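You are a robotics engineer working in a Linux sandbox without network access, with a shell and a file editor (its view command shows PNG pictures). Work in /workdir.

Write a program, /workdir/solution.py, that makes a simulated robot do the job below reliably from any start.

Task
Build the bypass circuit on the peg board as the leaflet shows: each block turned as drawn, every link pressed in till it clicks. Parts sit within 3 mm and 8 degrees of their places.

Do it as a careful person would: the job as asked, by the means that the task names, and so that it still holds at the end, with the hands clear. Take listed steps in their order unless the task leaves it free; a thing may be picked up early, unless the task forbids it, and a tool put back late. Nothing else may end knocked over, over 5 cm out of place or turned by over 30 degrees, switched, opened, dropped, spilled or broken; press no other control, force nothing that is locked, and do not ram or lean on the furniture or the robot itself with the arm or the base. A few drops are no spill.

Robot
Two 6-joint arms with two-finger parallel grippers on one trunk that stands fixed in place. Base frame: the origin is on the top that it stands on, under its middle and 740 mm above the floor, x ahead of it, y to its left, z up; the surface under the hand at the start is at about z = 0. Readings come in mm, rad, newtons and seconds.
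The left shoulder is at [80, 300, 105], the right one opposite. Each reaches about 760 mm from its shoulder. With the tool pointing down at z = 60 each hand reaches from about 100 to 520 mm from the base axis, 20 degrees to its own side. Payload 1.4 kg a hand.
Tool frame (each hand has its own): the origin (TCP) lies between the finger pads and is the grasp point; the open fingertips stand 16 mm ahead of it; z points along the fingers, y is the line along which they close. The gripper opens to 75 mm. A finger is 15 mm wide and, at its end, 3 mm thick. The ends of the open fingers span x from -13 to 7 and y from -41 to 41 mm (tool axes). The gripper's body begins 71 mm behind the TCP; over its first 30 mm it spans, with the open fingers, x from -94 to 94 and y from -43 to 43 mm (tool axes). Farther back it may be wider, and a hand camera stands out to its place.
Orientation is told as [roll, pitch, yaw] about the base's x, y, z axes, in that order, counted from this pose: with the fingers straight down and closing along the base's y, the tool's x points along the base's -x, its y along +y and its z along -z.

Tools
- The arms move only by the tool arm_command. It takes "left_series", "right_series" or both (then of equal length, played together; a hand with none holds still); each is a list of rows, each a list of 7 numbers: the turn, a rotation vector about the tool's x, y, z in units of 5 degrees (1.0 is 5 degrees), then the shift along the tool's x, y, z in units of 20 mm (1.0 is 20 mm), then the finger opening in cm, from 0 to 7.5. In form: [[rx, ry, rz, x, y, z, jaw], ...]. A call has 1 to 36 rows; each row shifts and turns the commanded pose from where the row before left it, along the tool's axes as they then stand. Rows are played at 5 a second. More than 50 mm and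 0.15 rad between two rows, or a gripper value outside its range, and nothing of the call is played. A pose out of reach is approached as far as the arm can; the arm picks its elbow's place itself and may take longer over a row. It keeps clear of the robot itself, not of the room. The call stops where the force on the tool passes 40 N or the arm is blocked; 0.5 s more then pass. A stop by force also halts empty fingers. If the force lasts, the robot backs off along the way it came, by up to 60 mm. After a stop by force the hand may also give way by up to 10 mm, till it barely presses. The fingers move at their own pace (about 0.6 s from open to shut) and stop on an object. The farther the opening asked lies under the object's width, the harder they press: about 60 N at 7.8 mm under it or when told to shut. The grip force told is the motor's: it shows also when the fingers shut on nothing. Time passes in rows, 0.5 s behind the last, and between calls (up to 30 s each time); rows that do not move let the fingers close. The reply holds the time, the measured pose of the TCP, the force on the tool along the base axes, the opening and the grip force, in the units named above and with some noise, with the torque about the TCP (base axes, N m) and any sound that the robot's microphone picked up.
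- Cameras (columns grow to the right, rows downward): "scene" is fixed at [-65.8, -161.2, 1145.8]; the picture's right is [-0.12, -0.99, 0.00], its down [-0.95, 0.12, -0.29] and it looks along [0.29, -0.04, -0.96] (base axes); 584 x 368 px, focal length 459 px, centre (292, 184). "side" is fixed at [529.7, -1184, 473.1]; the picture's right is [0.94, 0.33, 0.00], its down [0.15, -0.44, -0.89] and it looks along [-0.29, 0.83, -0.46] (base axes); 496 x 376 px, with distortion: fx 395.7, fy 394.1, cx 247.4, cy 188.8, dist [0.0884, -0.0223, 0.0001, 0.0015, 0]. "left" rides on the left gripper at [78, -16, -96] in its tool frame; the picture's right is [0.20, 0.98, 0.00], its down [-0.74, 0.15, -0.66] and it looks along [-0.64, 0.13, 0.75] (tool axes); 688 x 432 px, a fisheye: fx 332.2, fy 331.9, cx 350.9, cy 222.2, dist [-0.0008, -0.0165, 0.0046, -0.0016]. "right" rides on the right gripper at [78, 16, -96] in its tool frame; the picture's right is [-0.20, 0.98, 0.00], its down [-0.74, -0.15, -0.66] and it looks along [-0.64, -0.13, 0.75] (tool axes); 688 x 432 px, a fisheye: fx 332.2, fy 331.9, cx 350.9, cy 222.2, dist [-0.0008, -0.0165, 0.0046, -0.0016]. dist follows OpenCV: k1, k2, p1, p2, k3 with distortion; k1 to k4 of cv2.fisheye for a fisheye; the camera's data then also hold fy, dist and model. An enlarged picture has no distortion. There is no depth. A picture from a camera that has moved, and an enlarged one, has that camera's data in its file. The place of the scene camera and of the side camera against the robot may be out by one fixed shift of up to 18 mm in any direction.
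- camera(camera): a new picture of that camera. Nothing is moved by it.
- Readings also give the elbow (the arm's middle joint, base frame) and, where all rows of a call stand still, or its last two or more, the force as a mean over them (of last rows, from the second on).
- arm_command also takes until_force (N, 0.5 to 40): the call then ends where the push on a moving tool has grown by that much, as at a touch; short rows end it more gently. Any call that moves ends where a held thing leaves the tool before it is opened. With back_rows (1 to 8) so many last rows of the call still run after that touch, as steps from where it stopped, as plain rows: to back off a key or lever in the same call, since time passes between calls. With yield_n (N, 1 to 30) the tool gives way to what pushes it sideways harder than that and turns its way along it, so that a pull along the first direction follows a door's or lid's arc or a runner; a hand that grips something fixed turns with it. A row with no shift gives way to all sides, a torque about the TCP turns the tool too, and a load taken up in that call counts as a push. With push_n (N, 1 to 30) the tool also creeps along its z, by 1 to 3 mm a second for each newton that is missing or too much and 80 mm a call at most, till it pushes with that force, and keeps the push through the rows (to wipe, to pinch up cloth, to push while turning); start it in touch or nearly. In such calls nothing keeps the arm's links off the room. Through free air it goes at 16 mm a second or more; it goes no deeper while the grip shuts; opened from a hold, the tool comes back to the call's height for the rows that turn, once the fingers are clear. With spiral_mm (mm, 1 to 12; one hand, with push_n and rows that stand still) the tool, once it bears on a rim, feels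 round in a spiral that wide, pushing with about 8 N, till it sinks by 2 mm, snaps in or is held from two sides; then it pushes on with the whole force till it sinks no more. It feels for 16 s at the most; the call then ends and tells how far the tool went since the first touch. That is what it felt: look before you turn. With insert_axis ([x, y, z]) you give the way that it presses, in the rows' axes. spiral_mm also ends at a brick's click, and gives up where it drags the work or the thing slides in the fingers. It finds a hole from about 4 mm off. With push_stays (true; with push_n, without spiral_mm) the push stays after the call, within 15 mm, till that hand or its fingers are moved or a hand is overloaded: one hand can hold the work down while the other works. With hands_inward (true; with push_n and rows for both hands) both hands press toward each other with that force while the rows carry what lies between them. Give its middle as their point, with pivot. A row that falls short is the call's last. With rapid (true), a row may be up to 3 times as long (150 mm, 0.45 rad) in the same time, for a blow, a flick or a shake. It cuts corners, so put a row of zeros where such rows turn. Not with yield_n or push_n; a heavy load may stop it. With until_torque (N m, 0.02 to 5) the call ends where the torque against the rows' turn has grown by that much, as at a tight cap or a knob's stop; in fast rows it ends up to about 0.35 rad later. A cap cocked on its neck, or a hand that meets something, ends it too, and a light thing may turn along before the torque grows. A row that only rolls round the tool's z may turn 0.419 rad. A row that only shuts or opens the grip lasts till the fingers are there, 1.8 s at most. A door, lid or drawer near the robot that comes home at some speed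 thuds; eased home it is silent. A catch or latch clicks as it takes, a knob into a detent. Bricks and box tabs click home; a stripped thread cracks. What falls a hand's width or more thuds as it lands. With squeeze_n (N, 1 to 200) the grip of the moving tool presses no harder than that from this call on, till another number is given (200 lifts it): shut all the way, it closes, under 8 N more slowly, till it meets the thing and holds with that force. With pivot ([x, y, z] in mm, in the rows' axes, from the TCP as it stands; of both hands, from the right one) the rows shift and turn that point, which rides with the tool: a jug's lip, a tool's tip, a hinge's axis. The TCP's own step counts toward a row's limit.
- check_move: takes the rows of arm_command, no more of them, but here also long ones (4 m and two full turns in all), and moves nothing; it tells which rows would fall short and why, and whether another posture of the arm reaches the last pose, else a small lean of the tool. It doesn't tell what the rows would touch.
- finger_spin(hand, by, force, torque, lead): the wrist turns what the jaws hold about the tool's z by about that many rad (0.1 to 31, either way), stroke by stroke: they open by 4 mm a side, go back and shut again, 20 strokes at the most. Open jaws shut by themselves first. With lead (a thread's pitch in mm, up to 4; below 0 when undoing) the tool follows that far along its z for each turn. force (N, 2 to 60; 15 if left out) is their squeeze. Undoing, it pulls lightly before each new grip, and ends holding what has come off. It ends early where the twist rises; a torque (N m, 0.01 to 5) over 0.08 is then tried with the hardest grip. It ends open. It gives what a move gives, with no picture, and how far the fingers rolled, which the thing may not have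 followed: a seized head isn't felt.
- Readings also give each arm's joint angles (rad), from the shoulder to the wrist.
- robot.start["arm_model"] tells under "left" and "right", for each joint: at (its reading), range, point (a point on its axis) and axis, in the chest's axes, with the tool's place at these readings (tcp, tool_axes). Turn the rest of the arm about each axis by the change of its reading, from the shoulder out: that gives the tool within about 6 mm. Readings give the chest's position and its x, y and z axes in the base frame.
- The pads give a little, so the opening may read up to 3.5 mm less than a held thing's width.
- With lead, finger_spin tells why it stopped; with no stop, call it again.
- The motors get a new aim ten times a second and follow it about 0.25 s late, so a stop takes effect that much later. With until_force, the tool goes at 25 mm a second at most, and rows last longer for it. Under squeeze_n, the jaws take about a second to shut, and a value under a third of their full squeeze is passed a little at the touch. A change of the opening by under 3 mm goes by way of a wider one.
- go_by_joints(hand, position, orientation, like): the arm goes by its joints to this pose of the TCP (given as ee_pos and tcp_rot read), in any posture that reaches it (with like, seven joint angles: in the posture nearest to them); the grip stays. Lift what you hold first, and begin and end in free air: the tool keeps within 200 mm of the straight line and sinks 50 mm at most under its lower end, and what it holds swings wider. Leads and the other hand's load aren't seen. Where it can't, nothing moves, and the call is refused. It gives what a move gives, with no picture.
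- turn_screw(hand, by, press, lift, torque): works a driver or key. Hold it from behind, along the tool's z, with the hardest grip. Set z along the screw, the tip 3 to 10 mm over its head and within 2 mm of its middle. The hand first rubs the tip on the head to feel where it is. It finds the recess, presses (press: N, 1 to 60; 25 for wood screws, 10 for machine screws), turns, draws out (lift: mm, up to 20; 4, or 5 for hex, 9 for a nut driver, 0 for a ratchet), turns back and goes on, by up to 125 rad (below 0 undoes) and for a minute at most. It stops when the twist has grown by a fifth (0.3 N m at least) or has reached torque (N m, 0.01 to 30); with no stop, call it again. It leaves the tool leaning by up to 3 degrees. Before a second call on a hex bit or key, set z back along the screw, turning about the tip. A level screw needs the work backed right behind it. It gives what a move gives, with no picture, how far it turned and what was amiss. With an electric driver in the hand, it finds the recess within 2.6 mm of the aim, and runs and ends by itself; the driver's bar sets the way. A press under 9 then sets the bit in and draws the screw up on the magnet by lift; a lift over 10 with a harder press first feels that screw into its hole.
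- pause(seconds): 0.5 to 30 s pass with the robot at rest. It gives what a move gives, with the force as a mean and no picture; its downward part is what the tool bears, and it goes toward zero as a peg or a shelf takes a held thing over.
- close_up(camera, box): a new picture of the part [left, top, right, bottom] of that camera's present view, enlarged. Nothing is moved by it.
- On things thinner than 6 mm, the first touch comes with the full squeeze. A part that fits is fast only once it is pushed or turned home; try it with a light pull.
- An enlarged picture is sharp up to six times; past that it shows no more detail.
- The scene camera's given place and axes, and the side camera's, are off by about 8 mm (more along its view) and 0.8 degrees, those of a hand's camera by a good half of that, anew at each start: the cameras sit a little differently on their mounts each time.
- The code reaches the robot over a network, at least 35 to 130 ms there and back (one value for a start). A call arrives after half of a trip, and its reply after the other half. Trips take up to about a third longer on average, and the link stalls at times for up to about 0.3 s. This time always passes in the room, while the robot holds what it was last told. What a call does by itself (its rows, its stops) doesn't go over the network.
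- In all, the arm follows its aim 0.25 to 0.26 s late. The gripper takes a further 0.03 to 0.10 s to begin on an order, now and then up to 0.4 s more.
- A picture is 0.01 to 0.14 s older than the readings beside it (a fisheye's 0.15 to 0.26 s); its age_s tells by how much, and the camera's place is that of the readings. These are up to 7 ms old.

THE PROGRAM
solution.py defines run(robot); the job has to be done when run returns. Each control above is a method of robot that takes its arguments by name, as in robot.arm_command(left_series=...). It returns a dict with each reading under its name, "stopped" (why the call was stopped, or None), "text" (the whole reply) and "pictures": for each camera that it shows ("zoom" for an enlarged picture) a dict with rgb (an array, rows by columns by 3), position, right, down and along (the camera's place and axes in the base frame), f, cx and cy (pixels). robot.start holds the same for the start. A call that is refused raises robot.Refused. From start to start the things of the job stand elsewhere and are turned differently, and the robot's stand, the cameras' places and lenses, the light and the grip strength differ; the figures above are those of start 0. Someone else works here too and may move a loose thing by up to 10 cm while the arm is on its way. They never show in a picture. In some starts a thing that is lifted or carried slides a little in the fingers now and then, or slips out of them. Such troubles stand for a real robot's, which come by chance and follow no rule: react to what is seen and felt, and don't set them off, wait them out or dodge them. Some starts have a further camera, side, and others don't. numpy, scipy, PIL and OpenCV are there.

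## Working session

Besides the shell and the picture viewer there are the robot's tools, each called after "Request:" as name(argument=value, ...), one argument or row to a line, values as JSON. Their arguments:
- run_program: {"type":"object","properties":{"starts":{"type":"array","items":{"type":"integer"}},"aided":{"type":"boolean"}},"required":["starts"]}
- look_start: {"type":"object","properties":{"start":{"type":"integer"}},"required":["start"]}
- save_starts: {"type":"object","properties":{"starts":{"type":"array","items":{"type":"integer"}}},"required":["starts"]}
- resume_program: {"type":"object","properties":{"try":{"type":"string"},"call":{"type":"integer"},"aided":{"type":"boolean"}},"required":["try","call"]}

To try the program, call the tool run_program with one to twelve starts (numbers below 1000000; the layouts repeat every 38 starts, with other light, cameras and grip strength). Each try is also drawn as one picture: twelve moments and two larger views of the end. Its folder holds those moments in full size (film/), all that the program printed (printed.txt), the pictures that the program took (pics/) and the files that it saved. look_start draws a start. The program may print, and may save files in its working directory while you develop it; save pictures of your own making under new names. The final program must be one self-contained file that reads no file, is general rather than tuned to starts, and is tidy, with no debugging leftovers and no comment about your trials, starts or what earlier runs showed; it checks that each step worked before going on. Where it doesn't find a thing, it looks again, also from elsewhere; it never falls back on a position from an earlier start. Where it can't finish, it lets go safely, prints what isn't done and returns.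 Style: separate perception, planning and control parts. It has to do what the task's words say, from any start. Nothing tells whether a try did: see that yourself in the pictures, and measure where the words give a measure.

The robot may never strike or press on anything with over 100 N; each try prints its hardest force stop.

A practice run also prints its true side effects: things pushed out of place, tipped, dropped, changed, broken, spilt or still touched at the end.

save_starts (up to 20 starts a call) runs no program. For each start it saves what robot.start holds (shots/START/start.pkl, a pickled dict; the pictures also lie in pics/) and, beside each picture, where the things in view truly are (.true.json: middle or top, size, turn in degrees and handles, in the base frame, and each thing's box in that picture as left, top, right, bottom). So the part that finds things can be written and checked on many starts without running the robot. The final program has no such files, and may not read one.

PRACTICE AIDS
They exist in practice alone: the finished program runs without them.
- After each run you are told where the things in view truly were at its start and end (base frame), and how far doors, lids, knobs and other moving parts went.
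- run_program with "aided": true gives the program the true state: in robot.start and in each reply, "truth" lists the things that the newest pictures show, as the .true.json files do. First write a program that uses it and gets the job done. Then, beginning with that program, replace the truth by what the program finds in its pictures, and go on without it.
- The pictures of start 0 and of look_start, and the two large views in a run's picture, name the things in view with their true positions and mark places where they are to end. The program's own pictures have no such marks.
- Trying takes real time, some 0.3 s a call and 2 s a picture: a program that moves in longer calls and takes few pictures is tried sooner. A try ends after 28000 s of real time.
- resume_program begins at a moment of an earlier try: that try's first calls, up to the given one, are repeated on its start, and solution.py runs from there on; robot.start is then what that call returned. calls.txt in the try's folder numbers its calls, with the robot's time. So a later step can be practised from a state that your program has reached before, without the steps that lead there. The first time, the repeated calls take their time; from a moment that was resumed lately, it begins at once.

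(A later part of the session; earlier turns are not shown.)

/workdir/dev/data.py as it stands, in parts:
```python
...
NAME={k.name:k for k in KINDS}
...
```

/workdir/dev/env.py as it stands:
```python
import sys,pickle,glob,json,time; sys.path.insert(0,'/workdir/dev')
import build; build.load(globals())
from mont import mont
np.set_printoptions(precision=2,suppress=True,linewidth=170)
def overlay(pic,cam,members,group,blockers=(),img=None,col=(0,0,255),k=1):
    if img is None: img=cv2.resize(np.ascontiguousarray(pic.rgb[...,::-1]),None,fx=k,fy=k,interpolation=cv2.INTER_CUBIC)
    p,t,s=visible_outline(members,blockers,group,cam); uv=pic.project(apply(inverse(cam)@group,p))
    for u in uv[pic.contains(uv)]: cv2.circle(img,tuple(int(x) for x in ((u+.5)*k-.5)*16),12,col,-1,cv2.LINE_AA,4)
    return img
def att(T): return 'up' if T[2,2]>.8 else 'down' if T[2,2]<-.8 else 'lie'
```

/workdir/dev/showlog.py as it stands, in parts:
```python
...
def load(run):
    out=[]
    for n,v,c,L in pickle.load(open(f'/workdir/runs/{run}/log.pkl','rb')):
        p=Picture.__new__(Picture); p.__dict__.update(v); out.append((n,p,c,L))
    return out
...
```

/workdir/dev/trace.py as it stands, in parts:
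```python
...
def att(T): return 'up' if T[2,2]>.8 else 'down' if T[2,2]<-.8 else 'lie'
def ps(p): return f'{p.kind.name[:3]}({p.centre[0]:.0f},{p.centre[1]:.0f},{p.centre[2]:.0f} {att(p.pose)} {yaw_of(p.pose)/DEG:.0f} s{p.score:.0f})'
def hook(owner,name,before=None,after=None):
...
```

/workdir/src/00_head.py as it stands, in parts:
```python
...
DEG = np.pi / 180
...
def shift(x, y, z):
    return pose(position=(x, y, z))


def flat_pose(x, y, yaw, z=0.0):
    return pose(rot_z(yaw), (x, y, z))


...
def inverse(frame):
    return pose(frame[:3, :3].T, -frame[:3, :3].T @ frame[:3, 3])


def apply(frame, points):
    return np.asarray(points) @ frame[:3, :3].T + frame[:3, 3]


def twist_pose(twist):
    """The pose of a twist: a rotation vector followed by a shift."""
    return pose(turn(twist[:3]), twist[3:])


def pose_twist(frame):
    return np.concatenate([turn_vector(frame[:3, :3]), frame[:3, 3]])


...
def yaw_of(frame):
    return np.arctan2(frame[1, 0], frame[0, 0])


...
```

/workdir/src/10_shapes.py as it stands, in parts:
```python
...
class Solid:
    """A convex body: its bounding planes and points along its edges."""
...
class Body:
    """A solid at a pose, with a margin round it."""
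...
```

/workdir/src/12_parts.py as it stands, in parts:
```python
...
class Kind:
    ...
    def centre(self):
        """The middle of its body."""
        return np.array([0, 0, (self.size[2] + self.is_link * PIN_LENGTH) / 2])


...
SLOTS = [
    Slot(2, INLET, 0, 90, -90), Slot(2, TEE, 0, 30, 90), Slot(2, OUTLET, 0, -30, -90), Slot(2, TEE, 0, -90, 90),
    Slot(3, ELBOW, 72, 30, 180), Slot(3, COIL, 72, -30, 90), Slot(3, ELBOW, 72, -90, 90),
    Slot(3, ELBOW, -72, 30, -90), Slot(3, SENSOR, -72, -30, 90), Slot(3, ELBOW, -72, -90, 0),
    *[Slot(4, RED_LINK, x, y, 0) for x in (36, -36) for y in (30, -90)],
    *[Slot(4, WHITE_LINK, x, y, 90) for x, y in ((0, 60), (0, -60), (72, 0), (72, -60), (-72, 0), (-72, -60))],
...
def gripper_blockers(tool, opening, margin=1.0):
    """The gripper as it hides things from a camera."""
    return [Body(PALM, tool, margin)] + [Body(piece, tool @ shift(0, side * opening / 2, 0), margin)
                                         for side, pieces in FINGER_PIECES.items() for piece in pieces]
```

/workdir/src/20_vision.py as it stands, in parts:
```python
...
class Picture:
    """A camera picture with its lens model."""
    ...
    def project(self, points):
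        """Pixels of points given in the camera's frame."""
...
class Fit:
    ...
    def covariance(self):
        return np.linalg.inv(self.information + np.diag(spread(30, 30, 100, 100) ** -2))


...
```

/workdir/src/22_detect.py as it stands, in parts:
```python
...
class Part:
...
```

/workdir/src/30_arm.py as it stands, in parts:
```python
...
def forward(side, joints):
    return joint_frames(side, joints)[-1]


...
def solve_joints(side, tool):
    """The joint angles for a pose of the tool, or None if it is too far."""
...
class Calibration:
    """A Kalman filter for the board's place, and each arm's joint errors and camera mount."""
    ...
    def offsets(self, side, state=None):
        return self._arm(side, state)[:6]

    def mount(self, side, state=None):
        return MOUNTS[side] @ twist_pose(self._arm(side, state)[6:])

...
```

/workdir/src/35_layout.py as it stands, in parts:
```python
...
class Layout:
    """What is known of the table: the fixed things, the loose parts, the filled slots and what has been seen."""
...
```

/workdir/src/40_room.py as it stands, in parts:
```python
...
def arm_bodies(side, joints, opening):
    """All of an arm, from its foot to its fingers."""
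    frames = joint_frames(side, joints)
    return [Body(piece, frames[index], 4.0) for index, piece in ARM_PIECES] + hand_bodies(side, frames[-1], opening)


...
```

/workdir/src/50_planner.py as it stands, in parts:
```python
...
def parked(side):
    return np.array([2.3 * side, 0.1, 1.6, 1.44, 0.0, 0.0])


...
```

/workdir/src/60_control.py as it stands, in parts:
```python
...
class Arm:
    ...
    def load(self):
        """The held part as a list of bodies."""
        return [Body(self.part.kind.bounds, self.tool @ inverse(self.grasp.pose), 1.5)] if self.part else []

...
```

```bash
cd /workdir/dev && export OMP_NUM_THREADS=1 && cat > rl.py <<'EOF'
from data import *
class Run:
    def __init__(s,name):
        s.dir=glob.glob(f'/workdir/runs/{name}*')[0]; s.log=pickle.load(open(s.dir+'/log.pkl','rb')); s.meta={e[1]:e for e in s.log if e[0] in('pic','scene')}
    def pic(s,n):
        e=s.meta[n]; rgb=cv2.imread(f'{s.dir}/p{n}.png')[...,::-1].copy()
        if e[0]=='pic': return Picture({**e[2],'rgb':rgb})
        return Picture(dict(rgb=rgb,f=e[2][0],cx=e[3][0]+.5,cy=e[3][1]+.5,position=e[4][:3,3],right=e[4][:3,0],down=e[4][:3,1],along=e[4][:3,2]))
    def get(s,what,n=None): return [e for e in s.log if e[0]==what and (n is None or e[1]==n)]
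    def robot(s,n):
        e=s.meta[n]
        if e[0]=='scene': return [b for k in (1,-1) for b in arm_bodies(k,parked(k)+[0,0,0,.05,0,0],75)]
        _,_,_,side,cam,tool,op,q,q2=e; return gripper_blockers(tool,op)+arm_bodies(side,q,op)[:2]+arm_bodies(-side,q2,75)
def restore(d):
    C=Calibration(); C.state=d['state'][:len(C.state)].copy() if len(d['state'])>=len(C.state) else np.r_[d['state'],np.zeros(len(C.state)-len(d['state']))]
    if d['cov'].shape==C.covariance.shape: C.covariance=d['cov'].copy()
    L=Layout(C); L.rack=d['rack']; L.leaflet=d['leaflet']; L.clutter=[Body(Solid(c,spacing=20.),np.eye(4),5.) for c in d['clutter']]
    L.loose=[Part(NAME[k],p,db,sc) for k,p,db,sc in d['loose']]; L.filled=[SLOTS[i] for i in d['filled']]; L.seen=d['seen'].copy(); return L
def ps(p): return f'{p.kind.name[:3]}({p.centre[0]:.0f},{p.centre[1]:.0f},{p.centre[2]:.0f} {att(p.pose)} {yaw_of(p.pose)/DEG:.0f} s{p.score:.0f})'
def crop(p,cam,kind,T,half=60,k=2,dots=True,bl=()):
    im=overlay(p,cam,[(kind.shape,np.eye(4))],T,bl,k=k) if dots else cv2.resize(p.rgb[...,::-1].copy(),None,fx=k,fy=k,interpolation=cv2.INTER_CUBIC)
    u=np.clip(p.project(apply(inverse(cam)@T,kind.centre)),half,[p.width-half,p.height-half]).astype(int); return im[(u[1]-half)*k:(u[1]+half)*k,(u[0]-half)*k:(u[0]+half)*k].copy()
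def label(im,t): cv2.putText(im,t,(2,13),0,.45,(0,255,255),1,cv2.LINE_AA); return im
def sheet(ims,cols,f='/tmp/o.png'):
    ims=list(ims); ims+=[np.zeros_like(ims[0])]*(-len(ims)%cols); cv2.imwrite(f,np.vstack([np.hstack(ims[i:i+cols]) for i in range(0,len(ims),cols)]))
EOF
cat > errm2.py <<'EOF'
from rl import *
from scipy.optimize import least_squares
R=Run('018'); B=flat_pose(360,-250,0); D=[]
bs=R.get('board'); bs=[b for b in bs if b[1]<600 and b[1]!=45]+[b for b in bs if b[1]>=600][::40]
prev={}
for _,n,cam,Bf,sn in bs:
    e=R.meta[n]; side=e[3]; C=restore(sn).calibration
    # link joints: invert camera with this snapshot's state
    q=solve_joints(side,cam@inverse(C.mount(side)))-C.offsets(side); D.append((side,q,inverse(cam)@Bf,B,C.mount(side),1.))
TR={'inlet block':[(444,-54,144)],'outlet block':[(372,-65,90)],'tee block':[(133,59,136-180),(463,60,-157+180)],'coil block':[(252,-6,152)],'sensor block':[(147,-171,-151+180)],'elbow block':[(174,179,-17),(109,-58,129),(289,172,-143),(392,131,-122)]}
for b,e in zip(R.get('before'),R.get('parts')):
    n=e[1]
    if n>600 or R.meta[n][0]!='pic': continue
    side=R.meta[n][3]; C=restore(b[5]).calibration; cam=e[2]; q=solve_joints(side,cam@inverse(C.mount(side)))-C.offsets(side)
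    for k,T in e[3][:1]:
        for x,y,a in TR.get(k,[]):
            if np.hypot(x-T[0,3],y-T[1,3])<25: D.append((side,q,inverse(cam)@T,flat_pose(x,y,a*DEG),C.mount(side),.5))
print(len(D),sum(d[0]>0 for d in D))
def model(side,q,x,names):
    g=dict(zip(names,np.split(x,np.cumsum([SZ[k] for k in names])[:-1]))); dq=g.get('q',np.zeros(6))*DEG
    T=forward(side,q+dq)
    if 'tr' in g: T=T@twist_pose(np.r_[g['tr']*DEG,0,0,0])
    if 'tt' in g: T=T@shift(*g['tt'])
    if 'bt' in g: T=shift(*g['bt'])@T
    return T
SZ=dict(q=6,tr=3,tt=3,bt=3)
for side in (-1,1):
  for names in (['q'],['tr'],['q','tt'],['q','tr'],['q','bt'],['q','tr','tt']):
    S=[d for d in D if d[0]==side]; n=sum(SZ[k] for k in names)
    def res(x): return np.concatenate([pose_twist(inverse(Tt)@model(side,q,x,names)@M@seen)*[57/.3,57/.3,57/.3,1,1,1]*w for _,q,seen,Tt,M,w in S]+[x/10])
    r=least_squares(res,np.zeros(n)); E=r.fun[:-n].reshape(-1,6); print(side,names,'rms',np.sqrt((E**2).mean(0)),r.x)
EOF
python3 errm2.py
```

```text
46 4
-1 ['q'] rms [0.75 0.95 1.   3.43 3.99 2.87] [ 0.03  2.82 -3.09  4.05 -0.98  0.71]
-1 ['tr'] rms [4.61 8.76 0.75 4.84 5.59 3.62] [ 0.12  2.56 -0.88]
-1 ['q', 'tt'] rms [0.73 0.97 1.02 3.46 3.46 2.73] [ 0.1   2.74 -4.07  5.08 -0.97  0.63  2.33 -0.46  4.71]
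-1 ['q', 'tr'] rms [1.01 1.24 1.04 3.35 3.89 2.63] [ 0.09  2.61 -2.81  3.75 -1.    1.41 -0.15  0.4   0.79]
-1 ['q', 'bt'] rms [0.7  0.73 0.62 0.81 0.77 0.69] [ 0.75 -0.19  0.33  3.76 -1.    0.24 16.55 -1.39 -1.22]
-1 ['q', 'tr', 'tt'] rms [0.82 1.16 1.   3.43 3.47 2.55] [ 0.13  2.59 -3.85  4.85 -1.    0.55 -0.14  0.25 -0.06  2.11 -0.65  4.57]
1 ['q'] rms [1.25 0.43 0.58 0.7  0.67 0.25] [ 2.31  1.67 -1.24  4.13 -1.98 -2.18]
1 ['tr'] rms [ 7.88  7.86  5.43  9.05 11.36  7.04] [-0.36  5.96 -0.91]
1 ['q', 'tt'] rms [1.08 0.34 0.44 0.65 0.3  0.25] [ 2.04  1.45 -0.47  3.57 -1.89 -1.97 -1.47  2.58 -1.44]
1 ['q', 'tr'] rms [0.63 0.23 0.21 0.79 0.2  0.51] [ 1.98  1.31 -0.66  3.7  -1.69 -5.89  0.34  0.14 -3.99]
1 ['q', 'bt'] rms [0.63 0.26 0.2  0.38 0.28 0.51] [ 1.29  0.85  0.69  2.94 -1.64 -1.33  9.33  1.58  3.17]
1 ['q', 'tr', 'tt'] rms [0.56 0.32 0.21 0.67 0.26 0.48] [ 2.03  1.01  0.38  2.87 -1.7  -2.03  0.38  0.26 -0.11 -2.43  2.78 -1.64]
```

```bash
cd /workdir; wc -l src/*.py dev/*.py
```

```text
   128 src/00_head.py
   116 src/10_shapes.py
   166 src/12_parts.py
   205 src/20_vision.py
   159 src/22_detect.py
   134 src/30_arm.py
   166 src/35_layout.py
   154 src/40_room.py
    91 src/45_grasps.py
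   191 src/50_planner.py
   155 src/60_control.py
   423 src/70_job.py
     8 dev/build.py
    22 dev/data.py
    32 dev/dims.py
     4 dev/ed.py
    10 dev/env.py
    22 dev/errm.py
    31 dev/errm2.py
    69 dev/exp1.py
    49 dev/exp2.py
    15 dev/exp3.py
    29 dev/expbase.py
    21 dev/fing0.py
    52 dev/fing1.py
    28 dev/fitboard.py
    31 dev/kin.py
    89 dev/lib0.py
    31 dev/linkm.py
    12 dev/mont.py
    13 dev/ortho0.py
    45 dev/plansim.py
    11 dev/refit.py
    25 dev/rl.py
    16 dev/sag.py
    19 dev/selfm.py
    17 dev/selfm2.py
    15 dev/showlog.py
    24 dev/t.py
    24 dev/t2.py
    25 dev/t3.py
    21 dev/t4.py
     8 dev/t5.py
    55 dev/trace.py
    21 dev/why.py
  2982 total
```

```bash
cd /workdir; cat src/70_job.py
```

```text
# ======================================================================
# Control: going about and looking
# ======================================================================

DOWNWARD = np.array([0.0, 0.0, -1.0])


class Scout:
    """Moves the arms about the table and keeps the layout up to date from their cameras."""

    def __init__(self, rig):
        self.rig, self.arms, self.calibration = rig, rig.arms, rig.calibration
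        self.layout = Layout(rig.calibration)
        self.scene_camera = None

    def room(self, arm, floor=BLOCK_HEIGHT):
        loose = [part.body for part in self.layout.loose if part.doubt < 10]
        return Room(self.layout.fixed_bodies() + loose + self.arms[-arm.side].bodies, floor)

    def travel(self, arm, goal, wanted=12.0):
        """Take an arm to a posture by a free way."""
        if goal is None:
            raise Trouble(f"the {arm.name} hand can't reach its aim")
        room, tool = self.room(arm), forward(arm.side, goal)
        for attempt in range(3):
            distance, angle = pose_gap(arm.tool, tool)
            if attempt and distance < 8 and angle < 3 * DEG:
                return
            paths = (find_path(arm.posture, room, arm.joints, goal, gap) for gap in (wanted, wanted / 2, 2.0))
            path = sweep(arm.joints, goal) if distance < 20 and angle < 6 * DEG else next(filter(None, paths), None)
            if path is None:
                raise Trouble(f"the {arm.name} arm has no free way")
            arm.follow(path)
        if pose_gap(arm.tool, tool)[0] > 12:
            raise Trouble(f"the {arm.name} arm fell short")

    def park(self, arm, wanted=20.0):
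        if np.abs(arm.joints - parked(arm.side)).max() > 0.15:
            self.travel(arm, parked(arm.side), wanted)

    def screens(self, arm):
        """What of the robot can hide things from this arm's camera."""
        return (gripper_blockers(arm.tool, arm.opening) + arm.bodies[:2] + arm.load + self.arms[-arm.side].bodies)

    def see_fingers(self, arm, picture):
        fit = fit_fingers((picture, arm.camera), arm.tool, arm.opening)
        if fit.support > 0.7:
            self.calibration.see_fingers(arm.side, inverse(arm.camera) @ fit.pose, fit.covariance)

    def see_board(self, arm, picture):
        """The board's pose as this arm has to reckon with it here, or None."""
        doubt = self.calibration.doubt(arm.side, arm.link_joints)
        fit = self.layout.fit_board((picture, arm.camera), self.screens(arm), doubt)
        seen = inverse(arm.camera) @ fit.pose
        if fit.support < 0.55 or fit.count < 60:
            return None
        self.calibration.see_board(arm.side, arm.link_joints, seen, fit.covariance)
        return arm.camera @ seen

    def see_load(self, arm, picture):
        held = fit_load((picture, arm.camera), arm.tool, arm.opening, arm.part.kind, inverse(arm.grasp.pose))
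        if held is not None:
            arm.grasp = Grasp(inverse(held), arm.grasp.axis, arm.grasp.width)

    def see_parts(self, arm, picture, point, radius, expected=()):
        view, screens = (picture, arm.camera), self.screens(arm)
        self.layout.see_rack(view, screens)
        return self.layout.see_parts(view, screens, point[:2] - radius, point[:2] + radius, 0.5, expected)

    def views_of(self, point, distances=(150, 200, 260), clearance=20.0):
        """Arms and postures from which a point shows, the best first."""
        options = []
        for arm in self.arms.values():
            room = Room(self.layout.fixed_bodies() + arm_bodies(-arm.side, parked(-arm.side), 75), BLOCK_HEIGHT)
            options += [(cost + 0.3 * np.abs(joints - arm.joints).max(), arm, joints) for cost, joints
                        in viewpoints(replace(arm.posture, opening=75.0), room, point, distances, clearance)]
        return [option[1:] for option in sorted(options, key=lambda option: option[0])]

    def pictures_of(self, point, most, **options):
        """Pictures (arm, picture) of a point, each taken from another side."""
        eyes = []
        for arm, joints in self.views_of(point, **options):
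            eye = self.calibration.camera(arm.side, joints)[:3, 3]
            if len(eyes) < most and all(np.linalg.norm(eye - other) > 110 for other in eyes):
                eyes.append(eye)
                self.park(self.arms[-arm.side])
                arm.jaw = 75.0
                self.travel(arm, joints)
                yield arm, arm.picture()

    def inspect(self, point, kinds):
        """Look round a point, from several sides, till a part of these kinds shows."""
        known = [part for part in self.layout.loose if np.linalg.norm(part.centre - point) > 40]
        for arm, picture in self.pictures_of(point, 2):
            seen = self.see_parts(arm, picture, point, 150)
            if any(part.kind in kinds and part not in known for part in seen):
                return True
        return False

    def find_board(self):
        """A first rough place for the board; gives the scene picture and the board as it shows there."""
        members = self.layout.board_members()
        for ranges in ((120, 440, 6), (180, 520, 45), (180, 520, 180)):
            picture = self.rig.scene_picture()
            fit = locate(members, (picture, picture.told), shift(320, 0, 0), ranges, spread(0.8, 2, 10, 10))
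            if fit.support > 0.5:
                self.calibration.state[:3] = *fit.pose[:2, 3], yaw_of(fit.pose)
                return picture, fit.pose
        raise Trouble("the board was not found")

    def calibrate(self, arm):
        """Learn the arm's errors from those views of the board that tell the most about them."""
        views = viewpoints(arm.posture, self.room(arm), self.layout.board[:3, 3], (210, 280, 360, 440), 45.0)
        good = 0
        for _ in range(min(8, len(views))):
            def merit(view):
                if not good:
                    return -abs(view[0] - 4.7)
                doubt = self.calibration.doubt(arm.side, view[1]) / spread(0.3, 0.3, 1.0, 1.0)
                return np.log1p(doubt ** 2).sum() - 1.2 * view[0]
            _, joints = views.pop(int(np.argmax([merit(view) for view in views])))
            self.travel(arm, joints, 45.0)
            picture = arm.picture()
            self.see_fingers(arm, picture)
            good += self.see_board(arm, picture) is not None
            if good == 4:
                break
        self.park(arm, 30.0)

    def parked_bodies(self):
        return [body for arm in self.arms.values() for body in arm.bodies]

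    def survey(self, picture=None):
        """Take in the whole table through the scene camera."""
        if picture is None:
            for arm in self.arms.values():
                self.park(arm)
            picture = self.rig.scene_picture()
        self.layout.see_parts((picture, self.scene_camera), self.parked_bodies(), *WORKSPACE, 3.0)

    def set_up(self):
        """Clear the scene camera's view, find the board, calibrate both arms on it and survey the table."""
        for arm in self.arms.values():
            self.see_fingers(arm, arm.picture())
            drawn_in = np.array([arm.joints[0], -0.35, 2.0, 1.45, 0.0, 0.0])
            arm.follow(sweep(arm.joints, drawn_in) + sweep(drawn_in, parked(arm.side)))
        picture, board = self.find_board()
        for arms in (self.arms.values(), ()):
            self.scene_camera = self.layout.board @ inverse(board) @ picture.told
            self.layout.see_fixed_things((picture, self.scene_camera), self.parked_bodies())
            for arm in sorted(arms, key=lambda arm: -arm.side * board[1, 3]):
                self.calibrate(arm)
        self.survey(picture)

    def look_further(self, anchor):
        """Look at the likeliest stretch of table that has not been seen; False if there is none."""
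        cells = self.layout.unseen()
        if not len(cells):
            return False
        neighbours = np.linalg.norm(cells[:, None] - cells, axis=-1) < 90
        best = np.argmax(neighbours @ np.exp(-np.linalg.norm(cells - anchor[:2], axis=1) / 200))
        point = np.array([*cells[best], 10.0])
        self.layout.seen |= self.layout.near(point, 45)
        for arm, picture in self.pictures_of(point, 1, distances=(200, 260)):
            self.see_parts(arm, picture, point, 200)
        return True


# ======================================================================
# Control: the job
# ======================================================================

MOST_ATTEMPTS = 10


class Job(Scout):
    """Fetches the parts one by one and seats them, step by step as the leaflet has it."""

    def planner(self, part, slots, care):
        return Planner(self.layout, part, slots, {side: arm.joints for side, arm in self.arms.items()}, care)

    def choose(self, parts, slots):
        """The best plan for one of the parts, or None."""
        def cost(plan):
            return plan.cost + plan.part.attempts + max(0.0, 130 - plan.part.score) / 10

        for care, direct_only in itertools.product(CARES, (True, False)):
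            plans = filter(None, (self.planner(part, slots, care).plan(direct_only) for part in parts))
            if plan := min(plans if direct_only else itertools.islice(plans, 2), key=cost, default=None):
                return plan
        return None

    def lose(self, part):
        """Forget a part that isn't where it was, and look for it round there."""
        if part in self.layout.loose:
            self.layout.loose.remove(part)
        point = np.array([*part.centre[:2], 10.0])
        self.layout.seen &= ~self.layout.near(point, 130 if part.score > 100 else 30)
        self.inspect(point, [part.kind])

    def fetch(self, plan, slots):
        """Pick a part up, after a close look at it; gives the arm, or None if the part wasn't there."""
        part = plan.part
        part.attempts += 1
        for looks_left in (2, 1, 0):
            arm = self.arms[plan.side]
            self.park(self.arms[-plan.side])
            arm.jaw = looking_width(plan.grasp)
            self.travel(arm, plan.hover)
            if part not in self.see_parts(arm, arm.picture(), part.centre, 110, [part]):
                self.lose(part)
                return None
            plan = self.choose([part], slots)
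            if plan is None:
                raise Trouble(f"there is no way to take the {part.kind.name}")
            distance, angle = pose_gap(arm.tool, forward(plan.side, plan.hover))
            if plan.side == arm.side and (distance < 15 and angle < 10 * DEG or not looks_left):
                break
        else:
            raise Trouble(f"neither hand could settle on the {part.kind.name}")
        target = part.pose @ plan.grasp.entry
        part.misses.append(target)
        if distance > 15 or angle > 10 * DEG:
            self.travel(arm, plan.hover)
        arm.jaw = min(75.0, plan.grasp.span + 2 * plan.care.gap)
        arm.approach(target, target[:3, 2], (24, 12, 4, 1, 0))
        arm.grip(part, plan.grasp)
        part.misses.pop()
        self.layout.loose.remove(part)
        arm.line(backed(target, HOVER), 8.0)
        return arm

    def deliver(self, arm, slots, may_hand_over=True):
        """Bring the held part into a slot, onto the table or into the other hand."""
        self.see_load(arm, arm.picture())
        options = (self.planner(arm.part, slots, care).delivery(arm.side, arm.grasp, may_hand_over) for care in CARES[:2])
        delivery = next(filter(None, options), None)
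        if delivery is None:
            raise Trouble(f"there is no place for the {arm.part.kind.name} as it is held")
        if delivery.taken:
            taker = self.hand_over(arm, delivery)
            self.deliver(taker, slots if taker.part.kind.is_link else [], False)
            return
        self.travel(arm, arm.posture.joints_for(lifted(delivery.target @ arm.grasp.pose, HOVER), 0.0))
        if delivery.slot:
            self.seat(arm, delivery.slot, inverse(self.layout.board) @ delivery.target)
        else:
            self.set_down(arm, delivery.target)

    def set_down(self, arm, place):
        part = arm.part
        self.see_load(arm, arm.picture())
        target = place @ arm.grasp.pose
        arm.approach(target, DOWNWARD, (20, 10, 5))
        arm.line(lifted(target, 0.5), 2.0, force=TOUCH)
        part.pose, part.doubt, part.misses = place, 2.0, []
        self.layout.loose.append(part)
        arm.release(8.0)
        arm.line(lifted(target, HOVER), 8.0)

    def hand_over(self, giver, delivery):
        """Pass the held part to the other hand, and give that one."""
        taker, part, taken = self.arms[-giver.side], giver.part, delivery.taken
        self.travel(giver, giver.posture.joints_for(delivery.target @ giver.grasp.pose, 0.0))
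        self.see_load(giver, giver.picture())
        place = giver.tool @ inverse(giver.grasp.pose)
        taker.jaw = taken.width + 2 * MEETING_GAP
        self.travel(taker, taker.posture.joints_for(backed(place @ taken.pose, MEETING_RUN), 0.0))
        fingers = [body for arm in (giver, taker) for body in gripper_blockers(arm.tool, arm.opening, 0.5)]
        fit = find_pose([(part.kind.shape, np.eye(4))], (taker.picture(), taker.camera), place, spread(2, 2, 6, 6),
                        twist_grid(0, 0, 0, (12, 2), (12, 2), (12, 3)), 3, fingers, best=4)
        target = (fit.pose if fit.support > 0.55 else place) @ taken.pose
        taker.approach(target, target[:3, 2], (20, 8, 3, 0))
        taker.grip(part, taken)
        giver.release(MEETING_GAP)
        giver.line(backed(giver.tool, MEETING_RUN), 8.0)
        self.park(giver)
        part.pose = shift(*place[:2, 3], 0)
        return taker

    def line_up(self, arm, in_board):
        """Bring the held part just above its place, as the hand's camera sees both; gives the tool's pose there."""
        target = self.layout.board @ in_board @ arm.grasp.pose
        for _ in range(3):
            arm.approach(target, DOWNWARD, (22, 15))
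            picture, former = arm.picture(), target
            self.see_load(arm, picture)
            board = self.see_board(arm, picture)
            target = (self.layout.board if board is None else board) @ in_board @ arm.grasp.pose
            distance, angle = pose_gap(former, target)
            if distance < 4 and angle < 4 * DEG:
                break
        ends = apply(inverse(arm.grasp.pose), [(side * arm.part.kind.size[0] / 2, 0, 0) for side in (-1, 1)])
        for height in (12, 10.5, 9.5, 9.0, 8.7, 8.5):
            arm.approach(target, DOWNWARD, [height])
            if height < 11 and np.abs(apply(arm.tool, ends) - apply(target, ends))[:, :2].max() < 0.7:
                break
        return target

    def push_home(self, arm, target):
        """Push the held part down; tells whether it went in."""
        clicks = self.rig.clicks
        arm.line(lifted(target, -5), 2.0, force=12.0)
        if arm.tool[2, 3] - target[2, 3] > 4:
            return False
        if arm.part.kind.is_link:
            for force in (15.0, 30.0):
                arm.line(lifted(arm.tool, -force / 2), 2.0, force=force)
                if self.rig.clicks > clicks:
                    return True
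            return False
        return arm.tool[2, 3] - target[2, 3] < 2.5

    def seat(self, arm, slot, in_board):
        part = arm.part
        for _ in range(3):
            target = self.line_up(arm, in_board)
            if self.push_home(arm, target):
                break
            arm.line(lifted(target, 24), 6.0)
        else:
            raise Trouble(f"the {slot} didn't go in")
        arm.release(6.5)
        self.layout.filled.append(slot)
        arm.line(lifted(target, HOVER), 8.0)
        arm.set_jaw(75)
        self.verify([slot], [(arm, arm.picture())], part)

    def verify(self, slots, pictures=(), part=None):
        """Make sure that these slots hold their parts; one that doesn't is open again."""
        doubts = collections.Counter()
        for _ in range(3):
            for arm, picture in itertools.chain(pictures, self.later_pictures(slots)):
                board = self.see_board(arm, picture)
                for slot in slots:
                    sits = board is not None and self.layout.sits((picture, arm.camera), self.screens(arm), board, slot)
                    doubts[slot] += board is not None and sits is False
                    if sits:
                        slots = [other for other in slots if other is not slot]
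                if not slots:
                    return
            break
        for slot in slots:
            if doubts[slot] >= 2:
                print(f"The {slot} doesn't sit right.")
                self.layout.filled.remove(slot)
                self.lose(Part(slot.kind, self.layout.board @ slot.pose, score=200))

    def later_pictures(self, slots):
        yield from self.pictures_of(np.mean([(self.layout.board @ slot.pose)[:3, 3] for slot in slots], 0), 3)

    def recover(self):
        """After a trouble, get both hands empty and clear, and find what fell."""
        self.rig.call("pause", seconds=0.5)
        fallen = []
        for arm in sorted(self.arms.values(), key=lambda arm: arm.part is not None):
            if arm.part and arm.opening < 2:
                fallen.append(replace(arm.part, pose=arm.tool @ inverse(arm.grasp.pose)))
                arm.part = arm.grasp = None
            if arm.part:
                arm.grasp = replace(arm.grasp, width=arm.opening)
            elif arm.jaw == 0:
                arm.release(6.0)
            if arm.posture.clearance(self.room(arm), arm.joints, 5.0) < 5:
                arm.line(backed(arm.tool, 25), 6.0)
        for arm in self.arms.values():
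            if arm.part:
                self.park(self.arms[-arm.side])
                self.deliver(arm, [], False)
        for part in fallen:
            self.lose(part)

    def candidates(self, slots):
        """The loose parts that lie in the way of the open slots, or else those that belong into them."""
        parts = [part for part in self.layout.loose if part.attempts < MOST_ATTEMPTS]
        room = Room([Body(slot.kind.berth, self.layout.board @ slot.pose) for slot in slots])
        in_the_way = [part for part in parts if room.clearance([part.body], 0.0) < 0]
        return sorted(in_the_way or [part for part in parts if any(slot.kind is part.kind for slot in slots)],
                      key=lambda part: (part.attempts, -part.score))

    def advance(self, slots):
        """Move one part on; False if no part is known that could be."""
        parts = self.candidates(slots)
        if not parts:
            return False
        plan = self.choose(parts, slots)
        if plan is None:
            parts[0].attempts += 4
            self.inspect(parts[0].centre, [parts[0].kind])
        elif arm := self.fetch(plan, slots):
            self.deliver(arm, slots)
        return True

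    def build(self, step):
        rounds = 0
        for _ in range(150):
            slots = [slot for slot in SLOTS if slot.step == step and slot not in self.layout.filled]
            if not slots:
                return
            anchor = self.layout.rack if slots[0].kind.is_link and self.layout.rack is not None else self.layout.board
            try:
                if self.advance(slots) or self.look_further(anchor[:3, 3]):
                    continue
                rounds += 1
                if rounds > 2:
                    return
                self.survey()
                self.layout.seen[:] = False
            except Trouble as trouble:
                print(f"Trouble: {trouble}.")
                self.recover()


def run(robot):
    job = Job(Rig(robot))
    job.set_up()
    for step in sorted({slot.step for slot in SLOTS}):
        job.build(step)
    job.verify(list(job.layout.filled))
    for arm in job.arms.values():
        job.park(arm)
    undone = [slot for slot in SLOTS if slot not in job.layout.filled]
    print("Not done: " + "; ".join(map(str, undone)) if undone else "The circuit is built.")
```

```bash
cd /workdir; cat src/60_control.py; cat dev/trace.py
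```

```text
# ======================================================================
# Control: the arms and their cameras
# ======================================================================

class Trouble(Exception):
    """A step didn't work out."""


class Arm:
    """One arm: where it truly is, what it holds, and the calls that move it."""

    def __init__(self, rig, name):
        self.rig, self.name, self.side = rig, name, SIDES[name]
        self.jaw = 75.0
        self.part = self.grasp = None
        self.play = np.zeros(6)
        self.motor_joints = None

    def read(self, reply):
        told = pose(Rotation.from_euler("xyz", reply[self.name + "_tcp_rot"]).as_matrix() @ DOWN,
                    reply[self.name + "_ee_pos"])
        joints = solve_joints(self.side, told)
        if joints is None:
            angles = np.array(reply[self.name + "_joint angles"])[[0, 1, 3, 4, 5, 6]] - [0, 0, 0, 0, np.pi / 2, 0]
            joints = angles * [-self.side, 1, 1, 1, self.side, self.side]
        if self.motor_joints is not None:
            self.play = np.clip(self.play - (joints - self.motor_joints), -BACKLASH, BACKLASH)
        self.motor_joints = joints
        self.opening = reply[self.name + "_grip_width"]

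    @property
    def link_joints(self):
        return self.motor_joints + self.play

    @property
    def joints(self):
        return self.link_joints + self.rig.calibration.offsets(self.side)

    @property
    def tool(self):
        return forward(self.side, self.joints)

    @property
    def camera(self):
        return self.rig.calibration.camera(self.side, self.link_joints)

    @property
    def posture(self):
        load = self.part and Body(self.part.kind.bounds, inverse(self.grasp.pose))
        return Posture(self.side, self.rig.calibration.offsets(self.side), max(self.opening, self.jaw), load)

    @property
    def load(self):
        """The held part as a list of bodies."""
        return [Body(self.part.kind.bounds, self.tool @ inverse(self.grasp.pose), 1.5)] if self.part else []

    @property
    def bodies(self):
        return arm_bodies(self.side, self.joints, self.opening) + self.load

    def holds(self, width):
        return -3.0 < self.opening - width < 2.5

    def _play(self, twists, **options):
        """Play rows; tells whether they were stopped."""
        rows = [[*map(float, twist / ([5 * DEG] * 3 + [20] * 3)), self.jaw / 10] for twist in twists]
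        reply = self.rig.call("arm_command", **{self.name + "_series": rows}, **options)
        if self.part and not self.holds(self.grasp.width):
            raise Trouble(f"the {self.part.kind.name} slipped in the {self.name} hand")
        return bool(reply["stopped"])

    def follow(self, path, force=None):
        """Go through joint angles, one row for each.  With a force, a touch ends it; tells whether one did."""
        for first in range(0, len(path), 24):
            lead = self.motor_joints - self.joints
            poses = [forward(self.side, self.motor_joints)]
            for joints in path[first:first + 24]:
                poses += poses_between(poses[-1], forward(self.side, joints + lead), 48.0, 0.145)
            twists = [pose_twist(inverse(a) @ b) for a, b in zip(poses, poses[1:])]
            if any(self._play(twists[row:row + 36], **({"until_force": force} if force else {}))
                   for row in range(0, len(twists), 36)):
                if not force:
                    raise Trouble(f"the {self.name} arm was stopped: {self.rig.reply['stopped']}")
                return True
        return False

    def line(self, target, step=15.0, force=None):
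        path = line_path(self.posture, self.tool, target, step)
        if path is None:
            raise Trouble(f"the {self.name} hand can't reach its aim")
        return self.follow(path, force)

    def approach(self, target, way, distances):
        """Near a pose along a direction in stages, each of which makes up for the last one's error."""
        for distance in distances:
            if self.line(shift(*(-distance * way)) @ target, 4.0, force=TOUCH):
                raise Trouble(f"the {self.name} hand met something on its way")

    def set_jaw(self, opening):
        self.jaw = float(np.clip(opening, 0, 75))
        self._play(np.zeros((2, 6)))

    def grip(self, part, grasp):
        self.set_jaw(0)
        if not self.holds(grasp.width):
            raise Trouble(f"the {self.name} hand didn't get the {part.kind.name}")
        self.part, self.grasp = part, grasp

    def release(self, gap):
        self.part = self.grasp = None
        self.set_jaw(self.opening + 2 * gap)

    def picture(self):
        self.rig.call("pause", seconds=0.5)
        return Picture(self.rig.call("camera", camera=self.name)["pictures"][self.name])


TOUCH = 10.0


class Rig:
    """The robot as a whole."""

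    def __init__(self, robot):
        self.robot = robot
        self.calibration = Calibration()
        self.arms = {side: Arm(self, name) for name, side in SIDES.items()}
        self.clicks = 0
        self.read(robot.start)

    def read(self, reply):
        self.reply = reply
        self.clicks += "click" in str(reply.get("heard"))
        for arm in self.arms.values():
            arm.read(reply)

    def call(self, name, **arguments):
        try:
            reply = getattr(self.robot, name)(**arguments)
        except self.robot.Refused as refusal:
            raise Trouble(f"a call was refused: {refusal}") from None
        if "left_ee_pos" in reply:
            self.read(reply)
        return reply

    def scene_picture(self):
        """The scene camera's view at about a pixel to the millimetre."""
        whole = self.call("camera", camera="scene")["pictures"]["scene"]
        scale = min(5, math.ceil(whole["position"][2] / whole["f"] / 1.1))
        size = np.array(whole["rgb"].shape[1::-1]) / scale
        tiles = [self.call("close_up", camera="scene", box=[*map(float, size * cell), *map(float, size * np.add(cell, 1))])
                 for cell in np.ndindex(scale, scale)]
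        return stitched(whole, [tile["pictures"]["zoom"] for tile in tiles], scale)


import pickle, time, traceback, sys
np.set_printoptions(precision=1,suppress=True,linewidth=200)
OUT=open('out.txt','w'); LOG=[]; T0=time.time(); ST={'calls':0,'pics':0,'clock':0,'depth':0}
def P(*a): print('%4d %4.0f'%(ST['calls'],ST['clock']),' '*ST['depth'],*a,file=OUT,flush=True)
def tw(T): return pose_twist(T)*[57.3,57.3,57.3,1,1,1]
def att(T): return 'up' if T[2,2]>.8 else 'down' if T[2,2]<-.8 else 'lie'
def ps(p): return f'{p.kind.name[:3]}({p.centre[0]:.0f},{p.centre[1]:.0f},{p.centre[2]:.0f} {att(p.pose)} {yaw_of(p.pose)/DEG:.0f} s{p.score:.0f})'
def hook(owner,name,before=None,after=None):
    f=owner[name] if isinstance(owner,dict) else getattr(owner,name)
    def g(*a,**k):
        if before: before(*a,**k)
        r=f(*a,**k)
        if after: after(r,*a,**k)
        return r
    owner.__setitem__(name,g) if isinstance(owner,dict) else setattr(owner,name,g)
def _call(r,rig,name,**k):
    ST['calls']+=1; ST['clock']=r.get('clock',ST['clock'])
    if name in('camera','close_up'): ST['pics']+=1; ST['last']=r['pictures']
    if r.get('stopped') or r.get('heard'): P('  !',(r.get('stopped') or '')[:110],r.get('heard',''),k.get('until_force'),[r[s+'_ft_force'] for s in SIDES if s+'_series' in k])
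hook(Rig,'call',after=_call)
def _pic(r,arm):
    r.n=ST['calls']; cv2.imwrite(f'p{r.n}.png',r.rgb[...,::-1]); d={k:v for k,v in ST['last'][arm.name].items() if k!='rgb'}
    LOG.append(('pic',r.n,d,arm.side,arm.camera,arm.tool,arm.opening,arm.joints,arm.rig.arms[-arm.side].joints))
hook(Arm,'picture',after=_pic)
def _scene(r,rig): r.n=ST['calls']; cv2.imwrite(f'p{r.n}.png',r.rgb[...,::-1]); LOG.append(('scene',r.n,r.focal,r.centre,r.told))
hook(Rig,'scene_picture',after=_scene)
def snap(L): return dict(state=L.calibration.state.copy(),cov=L.calibration.covariance.copy(),rack=L.rack,leaflet=L.leaflet,clutter=[b.solid.corners for b in L.clutter],loose=[(q.kind.name,q.pose,q.doubt,q.score) for q in L.loose],filled=[SLOTS.index(s) for s in L.filled],seen=L.seen.copy())
def _fb(f,L,view,robot,doubt): P(' board p%d'%view[0].n,'%.2f'%f.support,f.count,tw(inverse(L.board)@f.pose),'doubt',doubt*[57,57,57,1,1,1]); LOG.append(('board',view[0].n,view[1],f.pose,snap(L)))
hook(Layout,'fit_board',after=_fb)
def _sp0(L,view,robot,low,high,doubt,expected=()): LOG.append(('before',view[0].n,view[1],low,high,snap(L),[(q.kind.name,q.pose) for q in expected])); ST['t']=time.time()
def _sp(r,L,view,robot,low,high,doubt,expected=()): P(' parts p%d %.0fs'%(view[0].n,time.time()-ST['t']),*map(ps,r)); LOG.append(('parts',view[0].n,view[1],[(q.kind.name,q.pose) for q in r]))
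hook(Layout,'see_parts',_sp0,_sp)
def _fl(r,view,tool,opening,kind,held): P(' load p%d'%view[0].n,opening,'NONE' if r is None else tw(r@inverse(held))); LOG.append(('load',view[0].n,view[1],kind.name,tool@(held if r is None else r),tool@held))
hook(globals(),'fit_load',after=_fl)
hook(globals(),'fit_fingers',after=lambda f,view,tool,o:P(' fingers %.2f'%f.support,tw(inverse(tool)@f.pose)))
hook(globals(),'locate',after=lambda f,*a:P(' locate %.2f'%f.support,tw(f.pose)))
hook(globals(),'find_path',after=lambda r,po,room,a,b,w:r is None and (P(' NOPATH',w,a,b),LOG.append(('nopath',0,po.side,a,b,po.opening))))
hook(Layout,'sits',after=lambda r,L,view,robot,board,slot:(r or P(' sits',r,slot),LOG.append(('sits',view[0].n,view[1],slot.kind.name,board@slot.pose,r))))
def _ch(p,job,parts,slots): P('plan %.0fs'%(time.time()-ST['t']),len(parts),p and ('LR'[p.side<0],ps(p.part),'axis',p.grasp.axis,'g%.1f c%.1f care%d'%(p.grasp.cost,p.cost,CARES.index(p.care))))
hook(Job,'choose',lambda *a:ST.update(t=time.time()),_ch)
hook(Arm,'grip',before=lambda arm,part,grasp:P(' grip off',tw(inverse(part.pose@grasp.entry)@arm.tool)))
hook(Job,'push_home',lambda job,arm,T:P(' push from',arm.tool[:3,3]-T[:3,3],tw(inverse(T)@arm.tool)[:3]),lambda r,job,arm,T:P(' pushed',r,arm.tool[:3,3]-T[:3,3],job.rig.reply[arm.name+'_ft_force']))
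hook(Job,'seat',lambda job,arm,slot,*a:P('SEAT',slot,'real %.0f'%(time.time()-T0)))
hook(Job,'set_down',lambda job,arm,T:P('SETDOWN',T[:3,3],att(T)))
hook(Job,'hand_over',lambda job,arm,d:P('HANDOVER',d.target[:3,3]))
hook(Job,'lose',lambda job,p:P('LOSE',ps(p)))
hook(Job,'inspect',lambda job,p,k:P('INSPECT',p))
hook(Job,'look_further',lambda job,p:P('FURTHER',len(job.layout.unseen())))
hook(Job,'recover',lambda job:P('RECOVER',sys.exc_info()[1],[(a.opening,a.tool[:3,3]) for a in job.arms.values()]))
hook(Job,'set_up',after=lambda r,job:P('SETUP',job.calibration.state[:3],[job.calibration.offsets(s)/DEG for s in (1,-1)],'real %.0f'%(time.time()-T0)))
_run=run
def run(robot):
    try: _run(robot)
    except BaseException: P(traceback.format_exc()); raise
    finally: P('END real %.0f'%(time.time()-T0)); pickle.dump(LOG,open('log.pkl','wb'))
```

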